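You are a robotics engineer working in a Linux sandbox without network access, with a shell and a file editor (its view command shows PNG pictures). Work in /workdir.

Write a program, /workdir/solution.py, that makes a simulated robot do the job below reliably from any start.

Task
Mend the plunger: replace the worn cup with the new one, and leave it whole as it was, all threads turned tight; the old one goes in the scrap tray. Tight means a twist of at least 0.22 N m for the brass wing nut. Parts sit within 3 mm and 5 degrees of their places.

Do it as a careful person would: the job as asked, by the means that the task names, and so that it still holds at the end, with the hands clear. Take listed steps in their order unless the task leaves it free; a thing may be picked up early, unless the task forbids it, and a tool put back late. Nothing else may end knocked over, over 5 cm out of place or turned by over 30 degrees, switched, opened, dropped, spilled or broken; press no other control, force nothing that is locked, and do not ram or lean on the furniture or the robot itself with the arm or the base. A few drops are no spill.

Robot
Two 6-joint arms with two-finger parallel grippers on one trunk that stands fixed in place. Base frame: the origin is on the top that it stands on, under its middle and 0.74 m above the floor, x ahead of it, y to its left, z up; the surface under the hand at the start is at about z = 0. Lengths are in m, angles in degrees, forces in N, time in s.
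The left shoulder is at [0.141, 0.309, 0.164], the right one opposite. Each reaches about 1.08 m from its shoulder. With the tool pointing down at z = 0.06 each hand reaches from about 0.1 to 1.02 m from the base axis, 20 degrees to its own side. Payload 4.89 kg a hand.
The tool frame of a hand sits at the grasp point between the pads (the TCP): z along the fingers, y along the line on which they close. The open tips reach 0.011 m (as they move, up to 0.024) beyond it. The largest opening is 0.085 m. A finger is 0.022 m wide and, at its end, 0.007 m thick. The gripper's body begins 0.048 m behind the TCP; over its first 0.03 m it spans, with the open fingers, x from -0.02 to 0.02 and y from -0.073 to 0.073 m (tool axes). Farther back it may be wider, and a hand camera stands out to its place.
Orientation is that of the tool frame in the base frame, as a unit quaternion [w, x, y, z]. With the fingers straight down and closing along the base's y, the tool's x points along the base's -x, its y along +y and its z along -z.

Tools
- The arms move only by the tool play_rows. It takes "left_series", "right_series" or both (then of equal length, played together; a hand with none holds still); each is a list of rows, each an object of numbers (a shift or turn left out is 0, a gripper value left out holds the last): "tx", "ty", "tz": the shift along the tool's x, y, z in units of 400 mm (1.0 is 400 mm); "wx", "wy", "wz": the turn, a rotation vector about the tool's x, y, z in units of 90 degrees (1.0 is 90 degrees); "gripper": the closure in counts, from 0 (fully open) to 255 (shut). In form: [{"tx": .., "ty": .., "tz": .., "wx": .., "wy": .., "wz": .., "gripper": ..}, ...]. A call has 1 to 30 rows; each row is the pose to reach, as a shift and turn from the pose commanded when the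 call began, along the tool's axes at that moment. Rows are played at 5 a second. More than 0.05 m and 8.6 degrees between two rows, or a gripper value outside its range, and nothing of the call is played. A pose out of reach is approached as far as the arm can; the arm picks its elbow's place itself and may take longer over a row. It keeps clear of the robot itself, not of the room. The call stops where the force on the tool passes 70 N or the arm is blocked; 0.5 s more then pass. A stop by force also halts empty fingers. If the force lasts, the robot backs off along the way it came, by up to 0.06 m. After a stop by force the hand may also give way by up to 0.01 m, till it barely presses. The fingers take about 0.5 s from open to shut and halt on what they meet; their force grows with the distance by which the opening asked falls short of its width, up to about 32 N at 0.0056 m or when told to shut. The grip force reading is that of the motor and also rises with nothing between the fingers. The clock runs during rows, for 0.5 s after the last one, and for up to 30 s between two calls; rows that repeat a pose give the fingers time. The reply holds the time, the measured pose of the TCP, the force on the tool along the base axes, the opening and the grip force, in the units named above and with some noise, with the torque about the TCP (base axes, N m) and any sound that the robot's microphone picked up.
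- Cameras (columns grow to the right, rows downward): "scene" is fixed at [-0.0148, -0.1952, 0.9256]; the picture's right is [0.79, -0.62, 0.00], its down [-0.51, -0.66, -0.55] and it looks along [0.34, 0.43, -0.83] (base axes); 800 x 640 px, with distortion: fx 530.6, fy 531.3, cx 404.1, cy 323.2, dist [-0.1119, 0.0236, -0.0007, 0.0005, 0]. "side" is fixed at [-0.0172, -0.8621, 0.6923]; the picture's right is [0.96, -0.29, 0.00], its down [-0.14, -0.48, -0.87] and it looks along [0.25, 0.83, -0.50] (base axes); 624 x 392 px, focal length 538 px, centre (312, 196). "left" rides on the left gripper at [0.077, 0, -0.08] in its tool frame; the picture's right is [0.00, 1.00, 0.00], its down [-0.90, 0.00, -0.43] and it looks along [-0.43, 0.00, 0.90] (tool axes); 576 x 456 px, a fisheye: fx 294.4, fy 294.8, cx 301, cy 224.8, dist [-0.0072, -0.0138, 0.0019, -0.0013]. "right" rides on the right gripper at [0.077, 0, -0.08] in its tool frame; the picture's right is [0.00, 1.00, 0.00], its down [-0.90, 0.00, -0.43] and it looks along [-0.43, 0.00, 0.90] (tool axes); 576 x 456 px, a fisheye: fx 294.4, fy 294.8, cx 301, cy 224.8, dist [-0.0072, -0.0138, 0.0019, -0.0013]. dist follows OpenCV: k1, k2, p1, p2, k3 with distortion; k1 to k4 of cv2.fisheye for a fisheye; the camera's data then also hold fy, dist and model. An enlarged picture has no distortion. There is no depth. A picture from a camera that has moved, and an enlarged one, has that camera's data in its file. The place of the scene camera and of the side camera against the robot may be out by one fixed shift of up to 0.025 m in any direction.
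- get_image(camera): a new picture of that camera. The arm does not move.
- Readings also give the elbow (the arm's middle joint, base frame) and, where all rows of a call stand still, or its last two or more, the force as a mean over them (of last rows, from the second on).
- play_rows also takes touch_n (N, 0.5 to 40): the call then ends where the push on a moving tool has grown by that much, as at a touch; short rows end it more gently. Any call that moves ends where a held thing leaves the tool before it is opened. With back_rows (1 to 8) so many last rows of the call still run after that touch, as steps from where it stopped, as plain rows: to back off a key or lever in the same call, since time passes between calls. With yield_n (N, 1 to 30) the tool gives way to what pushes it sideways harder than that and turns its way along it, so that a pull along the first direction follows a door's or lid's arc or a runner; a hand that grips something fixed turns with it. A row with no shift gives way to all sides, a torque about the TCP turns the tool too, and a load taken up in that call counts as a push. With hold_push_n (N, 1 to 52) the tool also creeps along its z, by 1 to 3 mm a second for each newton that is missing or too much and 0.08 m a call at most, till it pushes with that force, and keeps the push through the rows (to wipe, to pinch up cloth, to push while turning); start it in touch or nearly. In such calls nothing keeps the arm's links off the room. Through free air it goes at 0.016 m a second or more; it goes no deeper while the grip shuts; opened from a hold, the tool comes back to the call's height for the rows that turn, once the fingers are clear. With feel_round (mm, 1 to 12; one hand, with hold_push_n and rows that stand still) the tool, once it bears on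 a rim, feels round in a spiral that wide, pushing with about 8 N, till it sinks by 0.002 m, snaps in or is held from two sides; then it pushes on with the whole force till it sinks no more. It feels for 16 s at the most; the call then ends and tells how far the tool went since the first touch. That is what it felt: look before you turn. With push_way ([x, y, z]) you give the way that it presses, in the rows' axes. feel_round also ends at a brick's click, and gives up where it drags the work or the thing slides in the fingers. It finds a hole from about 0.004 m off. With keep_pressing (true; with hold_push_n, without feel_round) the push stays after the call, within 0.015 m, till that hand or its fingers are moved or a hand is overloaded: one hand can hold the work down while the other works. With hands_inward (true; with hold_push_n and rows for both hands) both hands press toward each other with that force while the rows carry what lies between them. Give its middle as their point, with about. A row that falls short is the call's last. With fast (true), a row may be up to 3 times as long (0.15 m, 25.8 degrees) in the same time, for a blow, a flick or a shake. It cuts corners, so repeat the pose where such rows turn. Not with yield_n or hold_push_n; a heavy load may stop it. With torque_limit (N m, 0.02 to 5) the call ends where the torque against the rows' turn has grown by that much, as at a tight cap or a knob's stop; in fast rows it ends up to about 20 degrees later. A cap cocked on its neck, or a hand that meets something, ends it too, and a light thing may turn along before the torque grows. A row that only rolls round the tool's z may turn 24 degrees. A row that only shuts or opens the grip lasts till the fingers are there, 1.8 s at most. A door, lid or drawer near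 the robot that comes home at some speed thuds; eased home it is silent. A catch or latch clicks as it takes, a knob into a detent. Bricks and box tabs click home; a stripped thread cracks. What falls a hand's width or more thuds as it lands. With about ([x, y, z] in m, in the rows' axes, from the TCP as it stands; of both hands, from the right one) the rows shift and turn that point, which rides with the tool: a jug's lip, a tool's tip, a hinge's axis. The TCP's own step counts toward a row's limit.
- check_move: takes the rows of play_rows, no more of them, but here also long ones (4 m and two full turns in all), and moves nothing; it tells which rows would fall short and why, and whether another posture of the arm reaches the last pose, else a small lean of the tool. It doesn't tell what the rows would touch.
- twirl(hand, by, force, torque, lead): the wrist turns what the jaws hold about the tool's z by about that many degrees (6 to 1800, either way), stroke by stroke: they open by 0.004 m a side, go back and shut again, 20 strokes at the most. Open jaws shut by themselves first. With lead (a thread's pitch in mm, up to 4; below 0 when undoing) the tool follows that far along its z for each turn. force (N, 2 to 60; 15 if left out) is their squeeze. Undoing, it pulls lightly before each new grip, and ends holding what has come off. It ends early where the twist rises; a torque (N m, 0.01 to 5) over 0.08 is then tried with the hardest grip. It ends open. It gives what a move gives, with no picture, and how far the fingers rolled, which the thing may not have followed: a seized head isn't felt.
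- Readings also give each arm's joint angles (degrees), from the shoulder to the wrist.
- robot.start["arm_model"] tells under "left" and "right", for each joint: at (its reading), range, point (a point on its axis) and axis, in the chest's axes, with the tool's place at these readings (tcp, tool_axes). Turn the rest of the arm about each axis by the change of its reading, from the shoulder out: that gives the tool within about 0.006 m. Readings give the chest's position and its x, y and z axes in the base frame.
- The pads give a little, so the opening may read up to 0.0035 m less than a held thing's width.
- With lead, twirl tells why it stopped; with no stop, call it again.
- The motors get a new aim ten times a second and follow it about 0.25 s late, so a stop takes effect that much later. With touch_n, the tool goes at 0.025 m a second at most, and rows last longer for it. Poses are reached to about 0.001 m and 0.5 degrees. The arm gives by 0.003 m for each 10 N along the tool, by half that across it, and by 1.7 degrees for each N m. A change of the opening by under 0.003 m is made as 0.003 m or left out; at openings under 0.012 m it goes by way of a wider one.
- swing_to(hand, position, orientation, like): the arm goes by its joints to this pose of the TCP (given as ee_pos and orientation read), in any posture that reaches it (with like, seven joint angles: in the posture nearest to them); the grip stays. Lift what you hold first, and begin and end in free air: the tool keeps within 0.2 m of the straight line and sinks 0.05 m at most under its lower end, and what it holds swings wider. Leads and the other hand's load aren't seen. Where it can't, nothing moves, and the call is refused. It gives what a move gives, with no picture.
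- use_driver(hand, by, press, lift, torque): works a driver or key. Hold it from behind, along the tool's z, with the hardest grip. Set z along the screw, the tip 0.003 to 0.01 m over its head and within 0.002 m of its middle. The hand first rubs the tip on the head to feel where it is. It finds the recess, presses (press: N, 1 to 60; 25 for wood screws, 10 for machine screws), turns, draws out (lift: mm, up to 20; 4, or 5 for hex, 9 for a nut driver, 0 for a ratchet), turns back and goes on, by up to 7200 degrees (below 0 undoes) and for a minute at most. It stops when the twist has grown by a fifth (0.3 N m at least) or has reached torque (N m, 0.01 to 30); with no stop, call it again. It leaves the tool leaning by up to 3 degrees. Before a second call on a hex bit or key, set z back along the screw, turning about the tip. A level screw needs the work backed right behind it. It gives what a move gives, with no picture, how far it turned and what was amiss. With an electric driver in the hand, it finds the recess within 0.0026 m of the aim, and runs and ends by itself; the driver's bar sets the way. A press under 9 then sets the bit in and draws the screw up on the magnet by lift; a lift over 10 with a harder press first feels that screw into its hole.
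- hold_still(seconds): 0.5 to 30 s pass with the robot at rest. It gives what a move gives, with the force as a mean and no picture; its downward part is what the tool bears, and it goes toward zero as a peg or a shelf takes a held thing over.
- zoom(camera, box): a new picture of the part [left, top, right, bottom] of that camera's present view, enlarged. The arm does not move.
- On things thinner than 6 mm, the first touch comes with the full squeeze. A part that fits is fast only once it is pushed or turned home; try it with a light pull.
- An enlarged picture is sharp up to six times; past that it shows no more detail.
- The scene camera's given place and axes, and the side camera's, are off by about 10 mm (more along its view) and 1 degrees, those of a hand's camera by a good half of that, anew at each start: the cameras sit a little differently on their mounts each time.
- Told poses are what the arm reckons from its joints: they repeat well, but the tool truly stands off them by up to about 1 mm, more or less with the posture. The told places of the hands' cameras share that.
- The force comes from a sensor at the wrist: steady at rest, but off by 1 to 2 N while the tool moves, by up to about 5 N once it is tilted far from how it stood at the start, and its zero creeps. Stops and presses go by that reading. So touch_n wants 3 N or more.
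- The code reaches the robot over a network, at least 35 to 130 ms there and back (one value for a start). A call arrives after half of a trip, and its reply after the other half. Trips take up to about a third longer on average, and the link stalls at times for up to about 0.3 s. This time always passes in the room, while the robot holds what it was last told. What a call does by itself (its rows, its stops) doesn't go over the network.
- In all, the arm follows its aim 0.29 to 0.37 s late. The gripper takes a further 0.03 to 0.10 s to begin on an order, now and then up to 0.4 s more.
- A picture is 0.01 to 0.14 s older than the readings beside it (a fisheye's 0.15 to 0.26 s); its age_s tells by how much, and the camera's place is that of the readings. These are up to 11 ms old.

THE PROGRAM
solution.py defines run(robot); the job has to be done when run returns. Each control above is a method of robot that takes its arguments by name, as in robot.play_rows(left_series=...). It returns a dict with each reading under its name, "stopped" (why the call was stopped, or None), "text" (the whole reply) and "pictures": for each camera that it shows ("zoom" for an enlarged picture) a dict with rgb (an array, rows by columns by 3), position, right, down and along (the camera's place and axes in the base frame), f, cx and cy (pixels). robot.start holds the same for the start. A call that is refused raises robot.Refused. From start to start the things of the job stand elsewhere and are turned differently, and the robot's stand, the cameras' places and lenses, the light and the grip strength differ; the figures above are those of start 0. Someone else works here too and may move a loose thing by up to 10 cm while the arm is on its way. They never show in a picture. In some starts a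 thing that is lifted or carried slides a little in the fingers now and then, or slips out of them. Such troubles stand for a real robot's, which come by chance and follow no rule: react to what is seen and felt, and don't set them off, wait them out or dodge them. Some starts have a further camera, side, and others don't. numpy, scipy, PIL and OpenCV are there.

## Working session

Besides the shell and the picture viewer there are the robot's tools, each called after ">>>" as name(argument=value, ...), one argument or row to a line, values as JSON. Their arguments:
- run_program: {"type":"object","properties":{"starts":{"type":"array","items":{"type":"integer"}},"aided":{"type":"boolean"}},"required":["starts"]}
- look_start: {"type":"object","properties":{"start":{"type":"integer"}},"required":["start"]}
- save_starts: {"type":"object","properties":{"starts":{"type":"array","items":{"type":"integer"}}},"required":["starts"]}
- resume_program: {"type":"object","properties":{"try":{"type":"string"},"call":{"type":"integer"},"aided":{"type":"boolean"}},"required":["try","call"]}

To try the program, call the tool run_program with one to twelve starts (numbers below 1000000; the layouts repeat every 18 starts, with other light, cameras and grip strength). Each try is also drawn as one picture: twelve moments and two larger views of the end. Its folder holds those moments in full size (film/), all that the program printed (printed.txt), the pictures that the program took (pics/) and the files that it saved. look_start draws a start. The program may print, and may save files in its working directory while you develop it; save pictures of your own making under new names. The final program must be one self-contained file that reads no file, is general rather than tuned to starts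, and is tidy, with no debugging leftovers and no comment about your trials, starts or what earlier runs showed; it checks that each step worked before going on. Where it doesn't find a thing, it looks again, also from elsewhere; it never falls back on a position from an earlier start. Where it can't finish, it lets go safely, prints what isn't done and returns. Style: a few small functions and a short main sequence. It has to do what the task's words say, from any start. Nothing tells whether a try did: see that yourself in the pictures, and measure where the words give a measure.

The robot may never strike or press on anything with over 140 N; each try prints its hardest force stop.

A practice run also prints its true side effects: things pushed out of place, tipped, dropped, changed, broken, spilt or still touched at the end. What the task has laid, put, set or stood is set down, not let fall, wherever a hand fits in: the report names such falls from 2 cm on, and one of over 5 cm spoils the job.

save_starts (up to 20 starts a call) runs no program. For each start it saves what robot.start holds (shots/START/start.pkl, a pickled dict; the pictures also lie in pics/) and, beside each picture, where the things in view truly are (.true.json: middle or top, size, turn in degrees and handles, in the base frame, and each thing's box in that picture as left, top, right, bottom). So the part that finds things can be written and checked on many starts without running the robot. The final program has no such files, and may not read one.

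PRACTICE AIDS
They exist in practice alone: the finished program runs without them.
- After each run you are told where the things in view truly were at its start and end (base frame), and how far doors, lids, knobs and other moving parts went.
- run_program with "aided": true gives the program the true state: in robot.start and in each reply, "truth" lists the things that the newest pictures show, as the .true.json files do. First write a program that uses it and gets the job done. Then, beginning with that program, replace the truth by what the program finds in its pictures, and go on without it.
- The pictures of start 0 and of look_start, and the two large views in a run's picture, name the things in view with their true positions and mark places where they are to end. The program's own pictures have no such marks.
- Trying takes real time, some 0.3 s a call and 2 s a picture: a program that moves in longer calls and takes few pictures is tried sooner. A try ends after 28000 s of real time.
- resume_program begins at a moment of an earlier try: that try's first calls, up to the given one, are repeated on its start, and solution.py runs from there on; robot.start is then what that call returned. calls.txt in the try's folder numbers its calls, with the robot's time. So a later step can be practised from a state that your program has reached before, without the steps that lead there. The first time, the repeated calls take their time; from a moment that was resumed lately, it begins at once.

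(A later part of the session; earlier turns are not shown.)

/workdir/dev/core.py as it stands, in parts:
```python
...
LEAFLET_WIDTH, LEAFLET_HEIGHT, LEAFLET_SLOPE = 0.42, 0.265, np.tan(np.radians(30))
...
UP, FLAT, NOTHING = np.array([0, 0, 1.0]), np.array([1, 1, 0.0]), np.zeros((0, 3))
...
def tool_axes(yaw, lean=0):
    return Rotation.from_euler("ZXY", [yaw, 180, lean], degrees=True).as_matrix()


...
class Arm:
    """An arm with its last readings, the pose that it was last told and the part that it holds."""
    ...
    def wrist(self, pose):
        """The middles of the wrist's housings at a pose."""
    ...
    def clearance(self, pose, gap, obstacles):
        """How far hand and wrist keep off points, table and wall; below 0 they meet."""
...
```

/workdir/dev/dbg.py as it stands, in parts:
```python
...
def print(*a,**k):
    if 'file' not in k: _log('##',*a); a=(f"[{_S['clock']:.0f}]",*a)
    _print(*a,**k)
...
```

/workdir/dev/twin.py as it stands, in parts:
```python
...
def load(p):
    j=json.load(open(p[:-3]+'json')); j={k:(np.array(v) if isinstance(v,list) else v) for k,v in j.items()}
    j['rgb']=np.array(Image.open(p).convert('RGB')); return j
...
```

View /workdir/runs/035_start439/film.png

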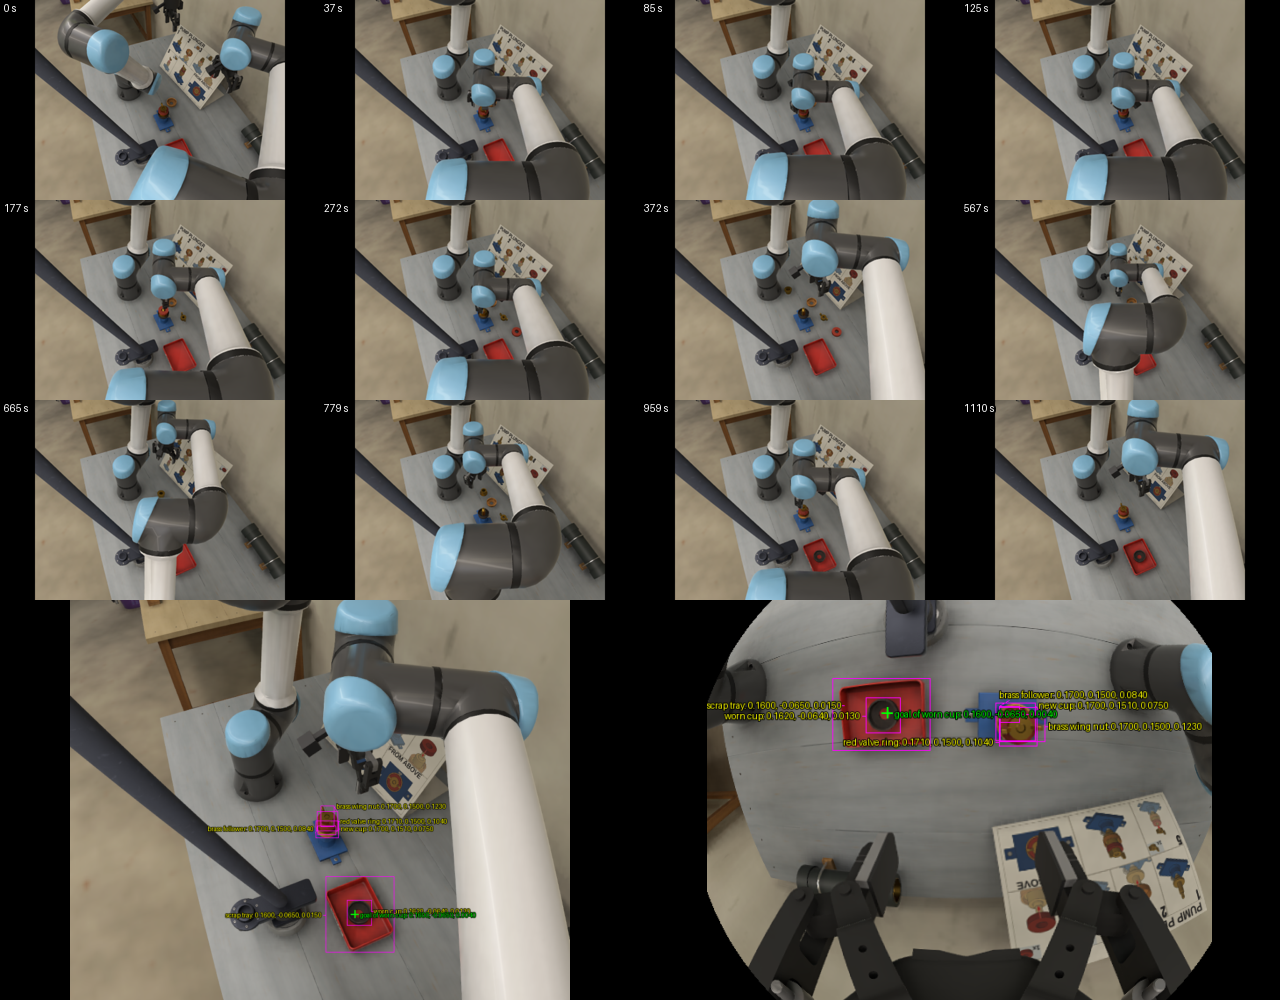

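```bash
cd /workdir; grep LEAFLET runs/035_start439/log.txt; python3 - <<'E'
import sys,pickle,numpy as np; sys.path.insert(0,'dev'); import core
from core import *
np.set_printoptions(precision=3,suppress=True)
class R: start=pickle.load(open('shots/7/start.pkl','rb'))
a=Arm(R,'right'); pose=np.array([0.1785,0.2647,0.0247,209.5,54.8])
w=a.wrist(pose); print(w)
back,side=tool_axes(11).T[:2]; mid=np.array([0.444,0.357,0.133])
L=np.array([mid+(z-0.133)*(LEAFLET_SLOPE*back+UP)+s*side for s in np.arange(-0.21,0.211,0.01) for z in np.arange(0,0.266,0.01)])
print('to leaflet',np.linalg.norm(L[:,None]-w,axis=2).min(0)-0.06, 'to stem',np.linalg.norm(w-[0.17,0.15,0.12],axis=1))
print(a.base, a.clearance(pose,0.044,L))
E
```

```text
   LEAFLET 1242 [ 0.3205  0.5615 -0.    ] [ 0.3909  0.1171 -0.    ] None 0.3
   LEAFLET 1242 [ 0.3065  0.566  -0.    ] [ 0.3847  0.1229 -0.    ] None 0.3
[[0.351 0.362 0.164]
 [0.319 0.307 0.241]
 [0.376 0.275 0.241]
 [0.432 0.243 0.241]]
to leaflet [0.034 0.109 0.066 0.023] to stem [0.282 0.248 0.27  0.303]
[ 0.06 -0.42] 0.023135160020193557
```

```bash
cd /workdir && cp dev/core.py solution.py && awk 'length>100' solution.py | head && python3 -m py_compile solution.py && wc -l solution.py && grep -n "open(\|log(\|dbg\|truth\|print(" solution.py
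```

```text
1035 solution.py
326:    smooth = cv2.GaussianBlur(np.log(np.float32(view.picture["rgb"]) + 30), (0, 0), blur)
340:        return np.log((1 + across) / (1 + 4 * along))
1016:            print(f"{aim}: {trouble}")
1018:    print(f"Not done: {aim}, and what comes after it.")
1034:        print("The plunger is mended.")
```

```bash
cd /workdir && sed -n 1,520p solution.py
```

```text
"""Mend the pump plunger: take it apart, scrap the worn cup and build it up with the new one.

The right arm does the work and looks with its hand camera; the left arm is parked aside.
Lengths are in m, angles in degrees. A pose is (x, y, z, yaw, lean): the TCP, the heading of
the tool's x and the lean about its y. A part's foot is the middle of its underside.
"""
from collections import namedtuple
from itertools import chain, combinations, islice, product

import cv2
import numpy as np
from scipy.optimize import least_squares, minimize
from scipy.spatial import ConvexHull, cKDTree
from scipy.spatial.transform import Rotation

# edges: circles seen from above, as (radius, height over the foot); width: between the jaws;
# shut: the opening asked to hold it; tips: the fingertips over the foot; seat: the height of
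# its foot on the stem; perch: the height of its middle if it is caught askew on the stem;
# oval: the share by which it is squashed.
Part = namedtuple("Part", "name colour edges radius height width shut tips seat perch oval",
                  defaults=(0.113, 0))
WORN_CUP = Part("worn cup", "dark", ((0.0285, 0.017), (0.01025, 0.004), (0.02545, 0.017)),
                radius=0.0285, height=0.017, width=0.057, shut=0.05, tips=0.0022, seat=0.066)
NEW_CUP = WORN_CUP._replace(name="new cup", colour="tan")
FOLLOWER = Part("follower", "brass", ((0.017, 0.028), (0.01025, 0.028), (0.0225, 0.0065)),
                radius=0.0225, height=0.028, width=0.034, shut=0, tips=0.014, seat=0.07)
RING = Part("valve ring", "red", ((0.025, 0.012), (0.01025, 0.012)),
            radius=0.025, height=0.012, width=0.05, shut=0.045, tips=0.0017, seat=0.098)
NUT = Part("wing nut", "brass", ((0.016, 0.014), (0.0065, 0.014)),
           radius=0.027, height=0.026, width=0.03, shut=0, tips=0.003, seat=0.11, perch=0.137)
PARTS = WORN_CUP, NEW_CUP, FOLLOWER, RING, NUT
HELD_RING = RING._replace(oval=0.03)
NUT_ON_STEM = NUT._replace(edges=NUT.edges + ((0.0052, 0.014), (0.025, 0)))

STEM_TOP, PITCH = 0.124, 0.00175
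TIGHT = 0.35  # N m: the 0.22 that is asked for, and a margin for the sensor
WING_RIDGE = (0.019, 0.017), (0.021, 0.019), (0.023, 0.021), (0.025, 0.024)  # radius, height
WING_ASKEW = 22.5  # the jaws meet flats of the nut's hub at this angle to its wings
TUMBLED_MIDDLE = 0.019  # about so high is the middle of a part that lies on its side
MAST = (0, 0), 0.055  # the middle and the radius of its foot
ROOM_BEHIND = 0.35  # the wrist goes no farther beyond the plunger, for the wall behind the table
TRAY_SIZE, TRAY_RIM, TRAY_FLOOR = np.array([0.11, 0.15]), 0.03, 0.004
LEAFLET_WIDTH, LEAFLET_HEIGHT, LEAFLET_SLOPE = 0.42, 0.265, np.tan(np.radians(30))
HUES = {"red": (-20, 14), "tan": (14, 36), "brass": (34, 62), "blue": (195, 245)}

TRAVEL, HIGH = 0.2, 0.32  # the hand and its load pass over the plunger, and over the leaflet
YAWS, LEANS = np.arange(105, 376, 15), (0, 15, -15, 30, -30, 45)
TIPPINGS = (-35, 55), (50, -35), (-15, 55), (20, -35), (0, 55)  # leans to grip and to set down
LOOKOUTS = np.array([(0.19, -0.04, 0.36, 180, 0), (0.19, 0.08, 0.36, 180, 0),
                     (0.19, 0.20, 0.36, 180, 0), (0.16, 0.18, 0.33, 330, 0),
                     (0.22, -0.08, 0.33, 330, 0), (0.34, -0.05, 0.38, 220, 0)])
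# Boxes round the shut tips, fingers, body, flange and camera: middle and half size, in tool axes.
HAND = np.array([[(0, 0, 0.0035), (0.011, 0.008, 0.0185)],
                 [(0, 0, -0.024), (0.014, 0.022, 0.016)],
                 [(0, 0, -0.0575), (0.02, 0.073, 0.0225)],
                 [(0, 0, -0.1625), (0.04, 0.06, 0.0875)],
                 [(0.0675, 0, -0.0875), (0.0375, 0.025, 0.0275)]])
UP, FLAT, NOTHING = np.array([0, 0, 1.0]), np.array([1, 1, 0.0]), np.zeros((0, 3))


class Setback(Exception):
    """A step went wrong and may be tried again. met: where the hand met something unseen."""

    def __init__(self, what, met=NOTHING):
        super().__init__(what)
        self.met = met


def apart(a, b):
    """The distance between places, as seen from above."""
    return np.linalg.norm(np.array(a)[..., :2] - np.array(b)[..., :2], axis=-1)


def count_at(place, places):
    return sum(apart(place, other) < 0.015 for other in places)


def circle(radius, height, count=48):
    angles = np.linspace(0, 2 * np.pi, count, endpoint=False)
    return np.column_stack([radius * np.cos(angles), radius * np.sin(angles), [height] * count])


# ------------------------------------------------------------------------------------- moving

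def tool_axes(yaw, lean=0):
    return Rotation.from_euler("ZXY", [yaw, 180, lean], degrees=True).as_matrix()


def heading_of(way):
    return np.degrees(np.arctan2(way[1], way[0]))


def between(start, goal, step, turn):
    """Evenly spaced poses from start to goal, at most step and turn apart."""
    change = goal - start
    count = int(np.ceil(max(np.linalg.norm(change[:3]) / step, np.hypot(*change[3:]) / turn, 1)))
    return [start + change * (k + 1) / count for k in range(count)]


class Arm:
    """An arm with its last readings, the pose that it was last told and the part that it holds."""

    def __init__(self, robot, side):
        self.robot, self.side = robot, side
        self.base = np.array(robot.start["arm_model"][side]["point"][0][:2])
        self.pose = np.array([0, 0, 0, 180, 0.0])
        self.held, self.load, self.hang, self.asked_gap = None, np.zeros(3), 0, 0
        self.most_x = np.inf
        self.read(robot.start)
        self.start_from_here()

    def read(self, reply):
        self.position, self.torque, self.joints, self.gap, turn = (
            np.array(reply[f"{self.side}_{key}"])
            for key in ("ee_pos", "ft_torque", "joint angles", "gripper_width", "orientation"))
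        self.axes = Rotation.from_quat(np.roll(turn, -1)).as_matrix()

    def start_from_here(self):
        """After a stop, rows count from where the tool stands."""
        yaw = heading_of(self.axes[:, 1]) + 90
        yaw += 360 * round((self.pose[3] - yaw) / 360)
        lean = 5 * round(np.degrees(np.arcsin(self.axes[2, 0])) / 5)
        self.pose, self.told_axes = np.array([*self.position, yaw, lean]), self.axes

    @property
    def foot(self):
        """The foot of the part that was last gripped: hang under the tool's point load."""
        return self.position + self.axes @ self.load - UP * self.hang

    @foot.setter
    def foot(self, place):
        self.load, self.hang = (place - self.position) @ self.axes, 0

    def rows(self, poses):
        rows, turn = [], np.zeros(3)
        for pose in poses:
            shift = (pose[:3] - self.pose[:3]) @ self.told_axes / 0.4
            short = Rotation.from_matrix(self.told_axes.T @ tool_axes(*pose[3:])).as_rotvec(True)
            long = short * (1 - 360 / max(np.linalg.norm(short), 1e-9))
            turn = short if np.linalg.norm(short - turn) <= np.linalg.norm(long - turn) else long
            numbers = np.concatenate([shift, turn / 90]).tolist()
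            rows.append(dict(zip(("tx", "ty", "tz", "wx", "wy", "wz"), numbers)))
        return rows

    def play(self, rows, goal, **options):
        """Play rows that end at goal. Returns whether they were cut short."""
        reply = self.robot.play_rows(**{f"{self.side}_series": rows}, **options)
        halted = bool(reply["stopped"]) or "out of reach" in reply["text"]
        self.read(reply)
        if halted:
            self.pose = (self.pose + goal) / 2
            self.start_from_here()
        else:
            self.pose, self.told_axes = goal, tool_axes(*goal[3:])
        if self.held and (self.gap < self.asked_gap + 0.001 or "left the tool" in reply["text"]):
            part, self.held = self.held, None
            raise Setback(f"the {part.name} slipped out of the fingers")
        return halted

    def play_poses(self, poses, most, **options):
        stretches = (poses[first:first + most] for first in range(0, len(poses), most))
        return any(self.play(self.rows(some), some[-1], **options) for some in stretches)

    def move(self, goal):
        """Go straight through free air and come to rest."""
        poses = between(self.pose, np.array(goal, float), 0.045, 8)
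        if self.play_poses(poses + poses[-1:] * 2, 20):
            raise Setback("the arm was held up on its way")

    def shift(self, by):
        self.move(self.pose + [*by, 0, 0])

    def rise(self, z=TRAVEL):
        if self.pose[2] < z - 0.001:
            self.shift(UP * (z - self.pose[2]))

    def feel(self, by, touch=4):
        """Go slowly by that shift. Returns whether a touch ended the move."""
        poses = between(self.pose, self.pose + [*by, 0, 0], 0.005, 8)
        return self.play_poses(poses, 30, touch_n=touch)

    def roll(self, by, lead=0, rate=22.5, **options):
        """Turn an upright tool, rising by lead in a full turn. Returns whether it was stopped."""
        count, rise = int(np.ceil(abs(by) / rate)), lead * by / 360
        rows = [dict(wz=-by * k / count / 90, tz=-rise * k / count / 0.4)
                for k in range(1, count + 1)]
        return self.play(rows, self.pose + [0, 0, rise, by, 0], **options)

    def grip(self, gap):
        self.asked_gap = gap
        row = dict(self.rows([self.pose])[0], gripper=255 * (1 - gap / 0.085))
        return self.play([row], self.pose)

    def release(self, gap):
        self.held = None
        self.grip(gap)

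    def route(self, goal, height, least_x, cramped):
        """Corners of a way to goal: up, across and down.

        The hand turns at the end that has more room, or with cramped at the other one.
        """
        corners = np.array([self.pose] * 3 + [goal] * 3, float)
        corners[:-1, 2] = max(height, self.pose[2], goal[2])
        corners[1:4, 0] = np.maximum(corners[1:4, 0], least_x)
        first, last = (apart(corners[k], [(0, 0), self.base * [1, -1]]).min() for k in (1, 3))
        turning = slice(3, 5) if (first >= last) != cramped else slice(0, 3)
        corners[2, turning] = corners[3, turning]
        return corners

    def poses_along(self, corners, step, turn):
        legs = zip([self.pose, *corners], corners)
        return [pose for start, end in legs for pose in between(start, end, step, turn)]

    def reaches(self, corners):
        rows = self.rows(self.poses_along(corners, 0.5, 45))
        reply = self.robot.check_move(**{f"{self.side}_series": rows})
        return "every row is in reach" in reply["text"]

    def keeps_off(self, corners, obstacles):
        """Whether a route passes the points by 0.01, or at least as widely as at its ends."""
        poses = self.poses_along(corners, 0.03, 15)
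        rooms = [self.clearance(pose, self.gap, obstacles) for pose in poses]
        return min(rooms) > min(0.01, rooms[0] - 0.001, rooms[-1] - 0.001)

    def follow(self, corners):
        for corner in corners:
            if abs(corner[3] - self.pose[3]) > 20 and corner[4] == self.pose[4] == 0:
                self.roll(corner[3] - self.pose[3])
            if np.abs(corner - self.pose).max() > 0.0005:
                self.move(corner)

    def wrist(self, pose):
        """The middles of the wrist's housings at a pose."""
        along = tool_axes(*pose[3:])[:, 2]
        middle = pose[:3] - 0.242 * along
        aside = np.degrees(np.arcsin(min(1, 0.134 / apart(middle, self.base))))
        right = tool_axes(heading_of(middle[:2] - self.base) - aside)[:, 1]
        out = np.cross(right, along)
        joint = middle - 0.1 * out / np.linalg.norm(out)
        return np.array([middle, joint, joint + 0.065 * right, joint + 0.13 * right])

    def clearance(self, pose, gap, obstacles):
        """How far hand and wrist keep off points, table and wall; below 0 they meet."""
        points = (obstacles[:, None] - pose[:3]) @ tool_axes(*pose[3:])
        outside = np.abs(points - HAND[:, 0]) - HAND[:, 1]
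        outside[:, :2, 1] -= gap / 2
        wrist = self.wrist(pose)
        to_wrist = np.linalg.norm(obstacles[:, None] - wrist, axis=2) - 0.06
        to_room = min(wrist[:, 2].min() - 0.07, self.most_x - wrist[:, 0].max())
        return np.hstack([outside.max(2), to_wrist]).min(initial=to_room)


# ------------------------------------------------------------------------------------- seeing

Blob = namedtuple("Blob", "middle area points")


def sample(image, pixels):
    values = cv2.remap(image, np.float32(pixels), None, cv2.INTER_LINEAR)
    return values.reshape(*pixels.shape[:2], -1)


def table_grey(picture):
    rgb = picture["rgb"].reshape(-1, 3) + 8.0
    return np.median(rgb[rgb.min(1) > 70], axis=0)


class View:
    """A picture and its camera.

    mount: the camera's true shift and turn from its told place; grey: the table's colour in it.
    """

    def __init__(self, picture, mount, grey=None):
        told = np.column_stack([picture[key] for key in ("right", "down", "along")])
        self.picture, self.grey = picture, grey
        self.axes = told @ Rotation.from_rotvec(mount[3:]).as_matrix()
        self.place = picture["position"] + told @ mount[:3]
        self.focal = np.array([picture["f"], picture.get("fy", picture["f"])])
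        self.centre = np.array([picture["cx"], picture["cy"]])
        self.fisheye = [*picture["dist"][::-1], 1] if picture.get("model") == "fisheye" else None

    def pixels(self, points):
        seen = (points - self.place) @ self.axes
        if self.fisheye is None:
            return seen[..., :2] / seen[..., 2:] * self.focal + self.centre
        off = np.linalg.norm(seen[..., :2], axis=-1, keepdims=True) + 1e-9
        angle = np.minimum(np.arctan2(off, seen[..., 2:]), 1.5)
        bent = angle * np.polyval(self.fisheye, angle ** 2)
        return seen[..., :2] / off * bent * self.focal + self.centre

    def rays(self, pixels):
        """Directions in which pixels of the fisheye look."""
        flat = (np.reshape(pixels, (-1, 2)) - self.centre) / self.focal
        angle = off = np.linalg.norm(flat, axis=1, keepdims=True) + 1e-9
        for _ in range(6):
            angle = off / np.polyval(self.fisheye, angle ** 2)
        return np.hstack([flat / off * np.sin(angle), np.cos(angle)]) @ self.axes.T

    def shows(self, colour, points):
        """For a grid of points, how far the picture has that colour at each (0 to 1)."""
        rgb = (cv2.GaussianBlur(np.float32(self.picture["rgb"]), (0, 0), 0.8) + 8) / self.grey
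        hue, saturation, value = cv2.split(cv2.cvtColor(np.float32(rgb), cv2.COLOR_RGB2HSV))
        if colour == "dark":
            mask = (value < 0.6) & (saturation < 0.4)
        else:
            low, high = HUES[colour]
            mask = ((hue - low) % 360 < high - low) & (saturation > 0.35)
        return sample(np.float32(mask), self.pixels(points))[..., 0]

    def blobs(self, colour, z, where=lambda places: True, cell=0.002):
        """Patches of a colour, as they would lie over the table at height z."""
        x, y = np.mgrid[-0.16:0.6:cell, -0.4:0.5:cell]
        plane = np.dstack([x, y, np.full_like(x, z)])
        found = np.uint8((self.shows(colour, plane) > 0.5) & where(plane))
        for operation, size in ((cv2.MORPH_OPEN, 3), (cv2.MORPH_CLOSE, 5)):
            found = cv2.morphologyEx(found, operation, np.ones((size, size), np.uint8))
        count, labels = cv2.connectedComponents(found)
        patches = (plane[labels == k] for k in range(1, count))
        return [Blob(p.mean(0), len(p) * cell ** 2, p) for p in patches if len(p) > 40]


def edge_meter(view, part, blur):
    """Gives a function that tells, for feet of the part, how clearly each edge point shows."""
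    smooth = cv2.GaussianBlur(np.log(np.float32(view.picture["rgb"]) + 30), (0, 0), blur)
    slopes = np.array([cv2.Sobel(smooth, -1, 1, 0), cv2.Sobel(smooth, -1, 0, 1)])
    slopes /= 2.5 * np.median(np.sqrt((slopes ** 2).sum((0, 3))))
    points = np.vstack([circle(*edge) for edge in part.edges])
    points -= part.oval * np.outer(points @ view.axes[:, 0], view.axes[:, 0])
    onward = points + 0.01 * np.cross(UP, points)

    def meter(feet):
        pixels = view.pixels(feet[:, None] + points)
        way = view.pixels(feet[:, None] + onward) - pixels
        way /= np.linalg.norm(way, axis=2, keepdims=True)
        du, dv = sample(slopes[0], pixels), sample(slopes[1], pixels)
        across = ((du * way[..., 1:] - dv * way[..., :1]) ** 2).sum(2)
        along = ((du * way[..., :1] + dv * way[..., 1:]) ** 2).sum(2)
        return np.log((1 + across) / (1 + 4 * along))
    return meter


def fit_edges(view, part, guess, reach, depth):
    """The foot of the upright part within reach and depth of guess; None if it doesn't show."""
    ray = (guess - view.place) / (guess - view.place)[2]
    aside, deeper = np.arange(-reach, reach, 0.0008), np.arange(-depth, depth + 1e-6, 0.003)
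    feet = np.array([guess + (x, y, 0) + d * ray for x, y, d in product(aside, aside, deeper)])
    rough, fine = edge_meter(view, part, 2.5), edge_meter(view, part, 1.3)
    scores = np.concatenate([rough(some).mean(1) for some in np.array_split(feet, 20)])
    simplex = feet[scores.argmax()] + np.vstack([np.zeros(3), 0.0005 * np.eye(3)])
    foot = minimize(lambda foot: -fine(foot[None]).mean(), simplex[0], method="Nelder-Mead",
                    options=dict(initial_simplex=simplex, xatol=1e-5, fatol=1e-3)).x
    shown = (fine(foot[None]) > 1).reshape(len(part.edges), -1).mean(1)
    return foot if shown.min() > 0.22 and shown.mean() > 0.52 else None


def wing_heading(view, foot):
    """The direction of the nut's wings."""
    wings = np.stack([circle(side * r, z, 180) for side in (1, -1) for r, z in WING_RIDGE], axis=1)
    brass = view.shows("brass", foot + wings).mean(1)
    headings = 2 * np.flatnonzero(brass > brass.max() - 0.15)
    return np.angle(np.exp(2j * np.radians(headings)).sum(), deg=True) / 2


def top_heading(view, part, middle):
    """The direction from foot to top of a part that lies on its side."""
    wings = [circle(*point, 2) for point in 3 * WING_RIDGE if part is NUT]
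    outline = np.vstack([circle(*edge, 12) for edge in part.edges] + wings) - UP * part.height / 2
    turns = Rotation.from_euler("ZYZ", [(way, 90, 90) for way in range(0, 360, 5)], degrees=True)
    return 5 * view.shows(part.colour, middle + [t.apply(outline) for t in turns]).mean(1).argmax()


def solve_mount(sights):
    """The camera's mount and the nut's foot, from sights (picture, foot in the camera's axes)."""
    def misfit(unknown):
        errors = [unknown[:3] / 0.008, unknown[3:6] / 0.01]
        for picture, seen in sights:
            view = View(picture, unknown[:6])
            error = ([*unknown[6:], NUT.seat] - view.place) @ view.axes - seen
            errors.append((error - 0.7 * seen * (error @ seen) / (seen @ seen)) / 0.0002)
        return np.concatenate(errors)
    found = least_squares(misfit, np.zeros(8), x_scale=0.01, loss="soft_l1").x
    return found[:6], np.array([*found[6:], NUT.seat])


def raised_points(views):
    """Points above the table, triangulated from features that two views share."""
    sift = cv2.SIFT_create(contrastThreshold=0.02)
    seen = [(view, *sift.detectAndCompute(np.ascontiguousarray(view.picture["rgb"]), None))
            for view in views]
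    points = [NOTHING]
    for (a, keys_a, marks_a), (b, keys_b, marks_b) in combinations(seen, 2):
        pairs = [m for m, n in cv2.BFMatcher().knnMatch(marks_a, marks_b, k=2)
                 if m.distance < 0.8 * n.distance]
        rays_a = a.rays([keys_a[m.queryIdx].pt for m in pairs])
        rays_b = b.rays([keys_b[m.trainIdx].pt for m in pairs])
        across, baseline = np.cross(rays_a, rays_b), b.place - a.place
        sine = np.linalg.norm(across, axis=1) + 1e-9
        far = (np.cross(baseline, rays_b) * across).sum(1) / sine ** 2
        good = (sine > 0.1) & (np.abs(across @ baseline) / sine < 0.004)
        points.append((a.place + rays_a * far[:, None])[good])
    points = np.vstack(points)
    return points[(points[:, 2] > 0.015) & (points[:, 2] < LEAFLET_HEIGHT)]


def find_leaflet(views):
    """Points all over the leaflet's sloping face; none if it isn't seen."""
    points, best = raised_points(views), (20, None, None, None)
    for heading in range(-80, 81):
        back, side = tool_axes(heading).T[:2]
        lower_edge = points @ back - points[:, 2] * LEAFLET_SLOPE
        for on in np.abs(lower_edge - lower_edge[::5, None]) < 0.005:
            if on.sum() > best[0]:
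                best = on.sum(), heading, lower_edge[on].mean(), points[on] @ side
    _, heading, edge, spread = best
    if heading is None:
        return NOTHING
    back, side = tool_axes(heading).T[:2]
    first, last = np.percentile(spread, [2, 98])
    ends = min(first, last - LEAFLET_WIDTH), max(last, first + LEAFLET_WIDTH)
    return np.array([(edge + z * LEAFLET_SLOPE) * back + s * side + z * UP
                     for s in np.arange(*ends, 0.01) for z in np.arange(0, LEAFLET_HEIGHT, 0.01)])


class Eye:
    """The hand camera of an arm, with the last view that it took."""

    def __init__(self, arm):
        self.arm, self.mount = arm, np.zeros(6)
        self.first = arm.robot.start["pictures"][arm.side], arm.position, arm.axes
        self.view = View(self.first[0], self.mount, table_grey(self.first[0]))

    def wide(self):
        picture = self.arm.robot.get_image(camera=self.arm.side)["pictures"][self.arm.side]
        self.view = View(picture, self.mount, table_grey(picture))
        return self.view

    def box_round(self, points):
        """The box round points in the camera's present view; None if much of it is cut off."""
        picture, position, axes = self.first
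        in_hand = (points - self.arm.position) @ self.arm.axes
        pixels = View(picture, self.mount).pixels(position + in_hand @ axes.T)
        box = np.clip([pixels.min(0), pixels.max(0)], 0, picture["rgb"].shape[1::-1]).astype(int)
        return box.ravel().tolist() if (box[1] - box[0] > 0.6 * np.ptp(pixels, 0)).all() else None

    def locate(self, part, guess, reach=0.012, depth=0.012):
        """Look closely at the part. Returns its foot, or None if it doesn't stand there."""
        box = self.box_round(guess + circle(part.radius + reach + 0.008, part.height / 2))
        if box is None:
            return None
        picture = self.arm.robot.zoom(camera=self.arm.side, box=box)["pictures"]["zoom"]
        self.view = View(picture, self.mount, self.view.grey)
        return fit_edges(self.view, part, guess, reach, depth)


# -------------------------------------------------------------------------- what stands where

class Bench:
    """The arms, and what has been seen of the things on the table."""

    def __init__(self, robot):
        self.arm, self.idle_arm = Arm(robot, "right"), Arm(robot, "left")
        self.eye = Eye(self.arm)
        self.stem = self.tray = None
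        self.leaflet = self.stand = self.tray_rim = self.met = NOTHING
        self.lying = {}  # the feet of the parts that are neither on the stem nor in the hand
        self.tried = []  # places where the part that is wanted could not be taken or set down

    def column(self, radius):
        """Points round the plunger, once it has been found. Above its parts it is slim."""
        if self.stem is None:
            return NOTHING
        top = max(0.066 if part in self.lying else part.seat + part.height for part in PARTS)
        return self.stem + np.vstack([circle(radius if z < top + 0.015 else 0.01, z, 16)
                                      for z in np.arange(0.03, 0.14, 0.015)])

    def low_things(self, part):
        """Points on the stand, the tray, what the hand has met and all parts but that one."""
        parts = [foot + circle(other.radius, z, 16) for other, foot in self.lying.items()
                 for z in (0.005, other.height) if other is not part]
        return np.vstack([self.stand, self.tray_rim, self.met, *parts])

    def travel(self, goal, above=0):
        """Go to so far above goal, straight or out round the mast. Returns whether it could."""
        for cramped, least_x in product((False, True), (-1, 0.2)):
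            routes = (self.arm.route(goal, z, least_x, cramped) for z in (TRAVEL, HIGH))
            corners = next((way for way in routes if self.arm.keeps_off(way, self.leaflet)), None)
            if corners is not None and self.arm.reaches(corners):
                corners[-1, 2] += above
                self.arm.follow(corners)
                return True
        return False

    def go_to_best(self, poses, part, above=0, brush=False):
        """Go above the roomiest, most upright and nearest pose in reach; return it, or None.

        With brush, and for want of better, the pose may be one that touches low things.
        """
        arm, tall = self.arm, self.leaflet
        if apart(poses[0], self.stem) > 0.03:
            tall = np.vstack([tall, self.column(WORN_CUP.radius)])
        to_tall, to_low = (np.array([arm.clearance(pose, open_gap(part), things) for pose in poses])
                           for things in (tall, self.low_things(part)))
        rooms = np.minimum(to_tall, to_low)
        costs = np.interp(rooms, (-0.02, 0.004, 0.02), (500, 16, 0))
        costs += [abs(pose[4]) + abs(pose[3] - arm.pose[3]) / 50 for pose in poses]
        roomy = (poses[k] for k in costs.argsort() if (to_tall if brush else rooms)[k] > 0.002)
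        return next((pose for pose in roomy if self.travel(pose, above)), None)

    def approach(self, poses, part, above=0):
        pose = self.go_to_best(poses, part, above, brush=True)
        if pose is None:
            raise Setback(f"the hand has no room or reach at the {part.name}")
        return pose

    def free_spots(self, part, wanted=0.07):
        """Places on the table with room round them, those near the plunger and in front first."""
        spots = self.stem + np.vstack([circle(r, 0, 24) for r in np.arange(0.11, 0.24, 0.025)])
        things = np.vstack([self.low_things(part), self.leaflet - (0.02, 0, 0), *self.tried])
```

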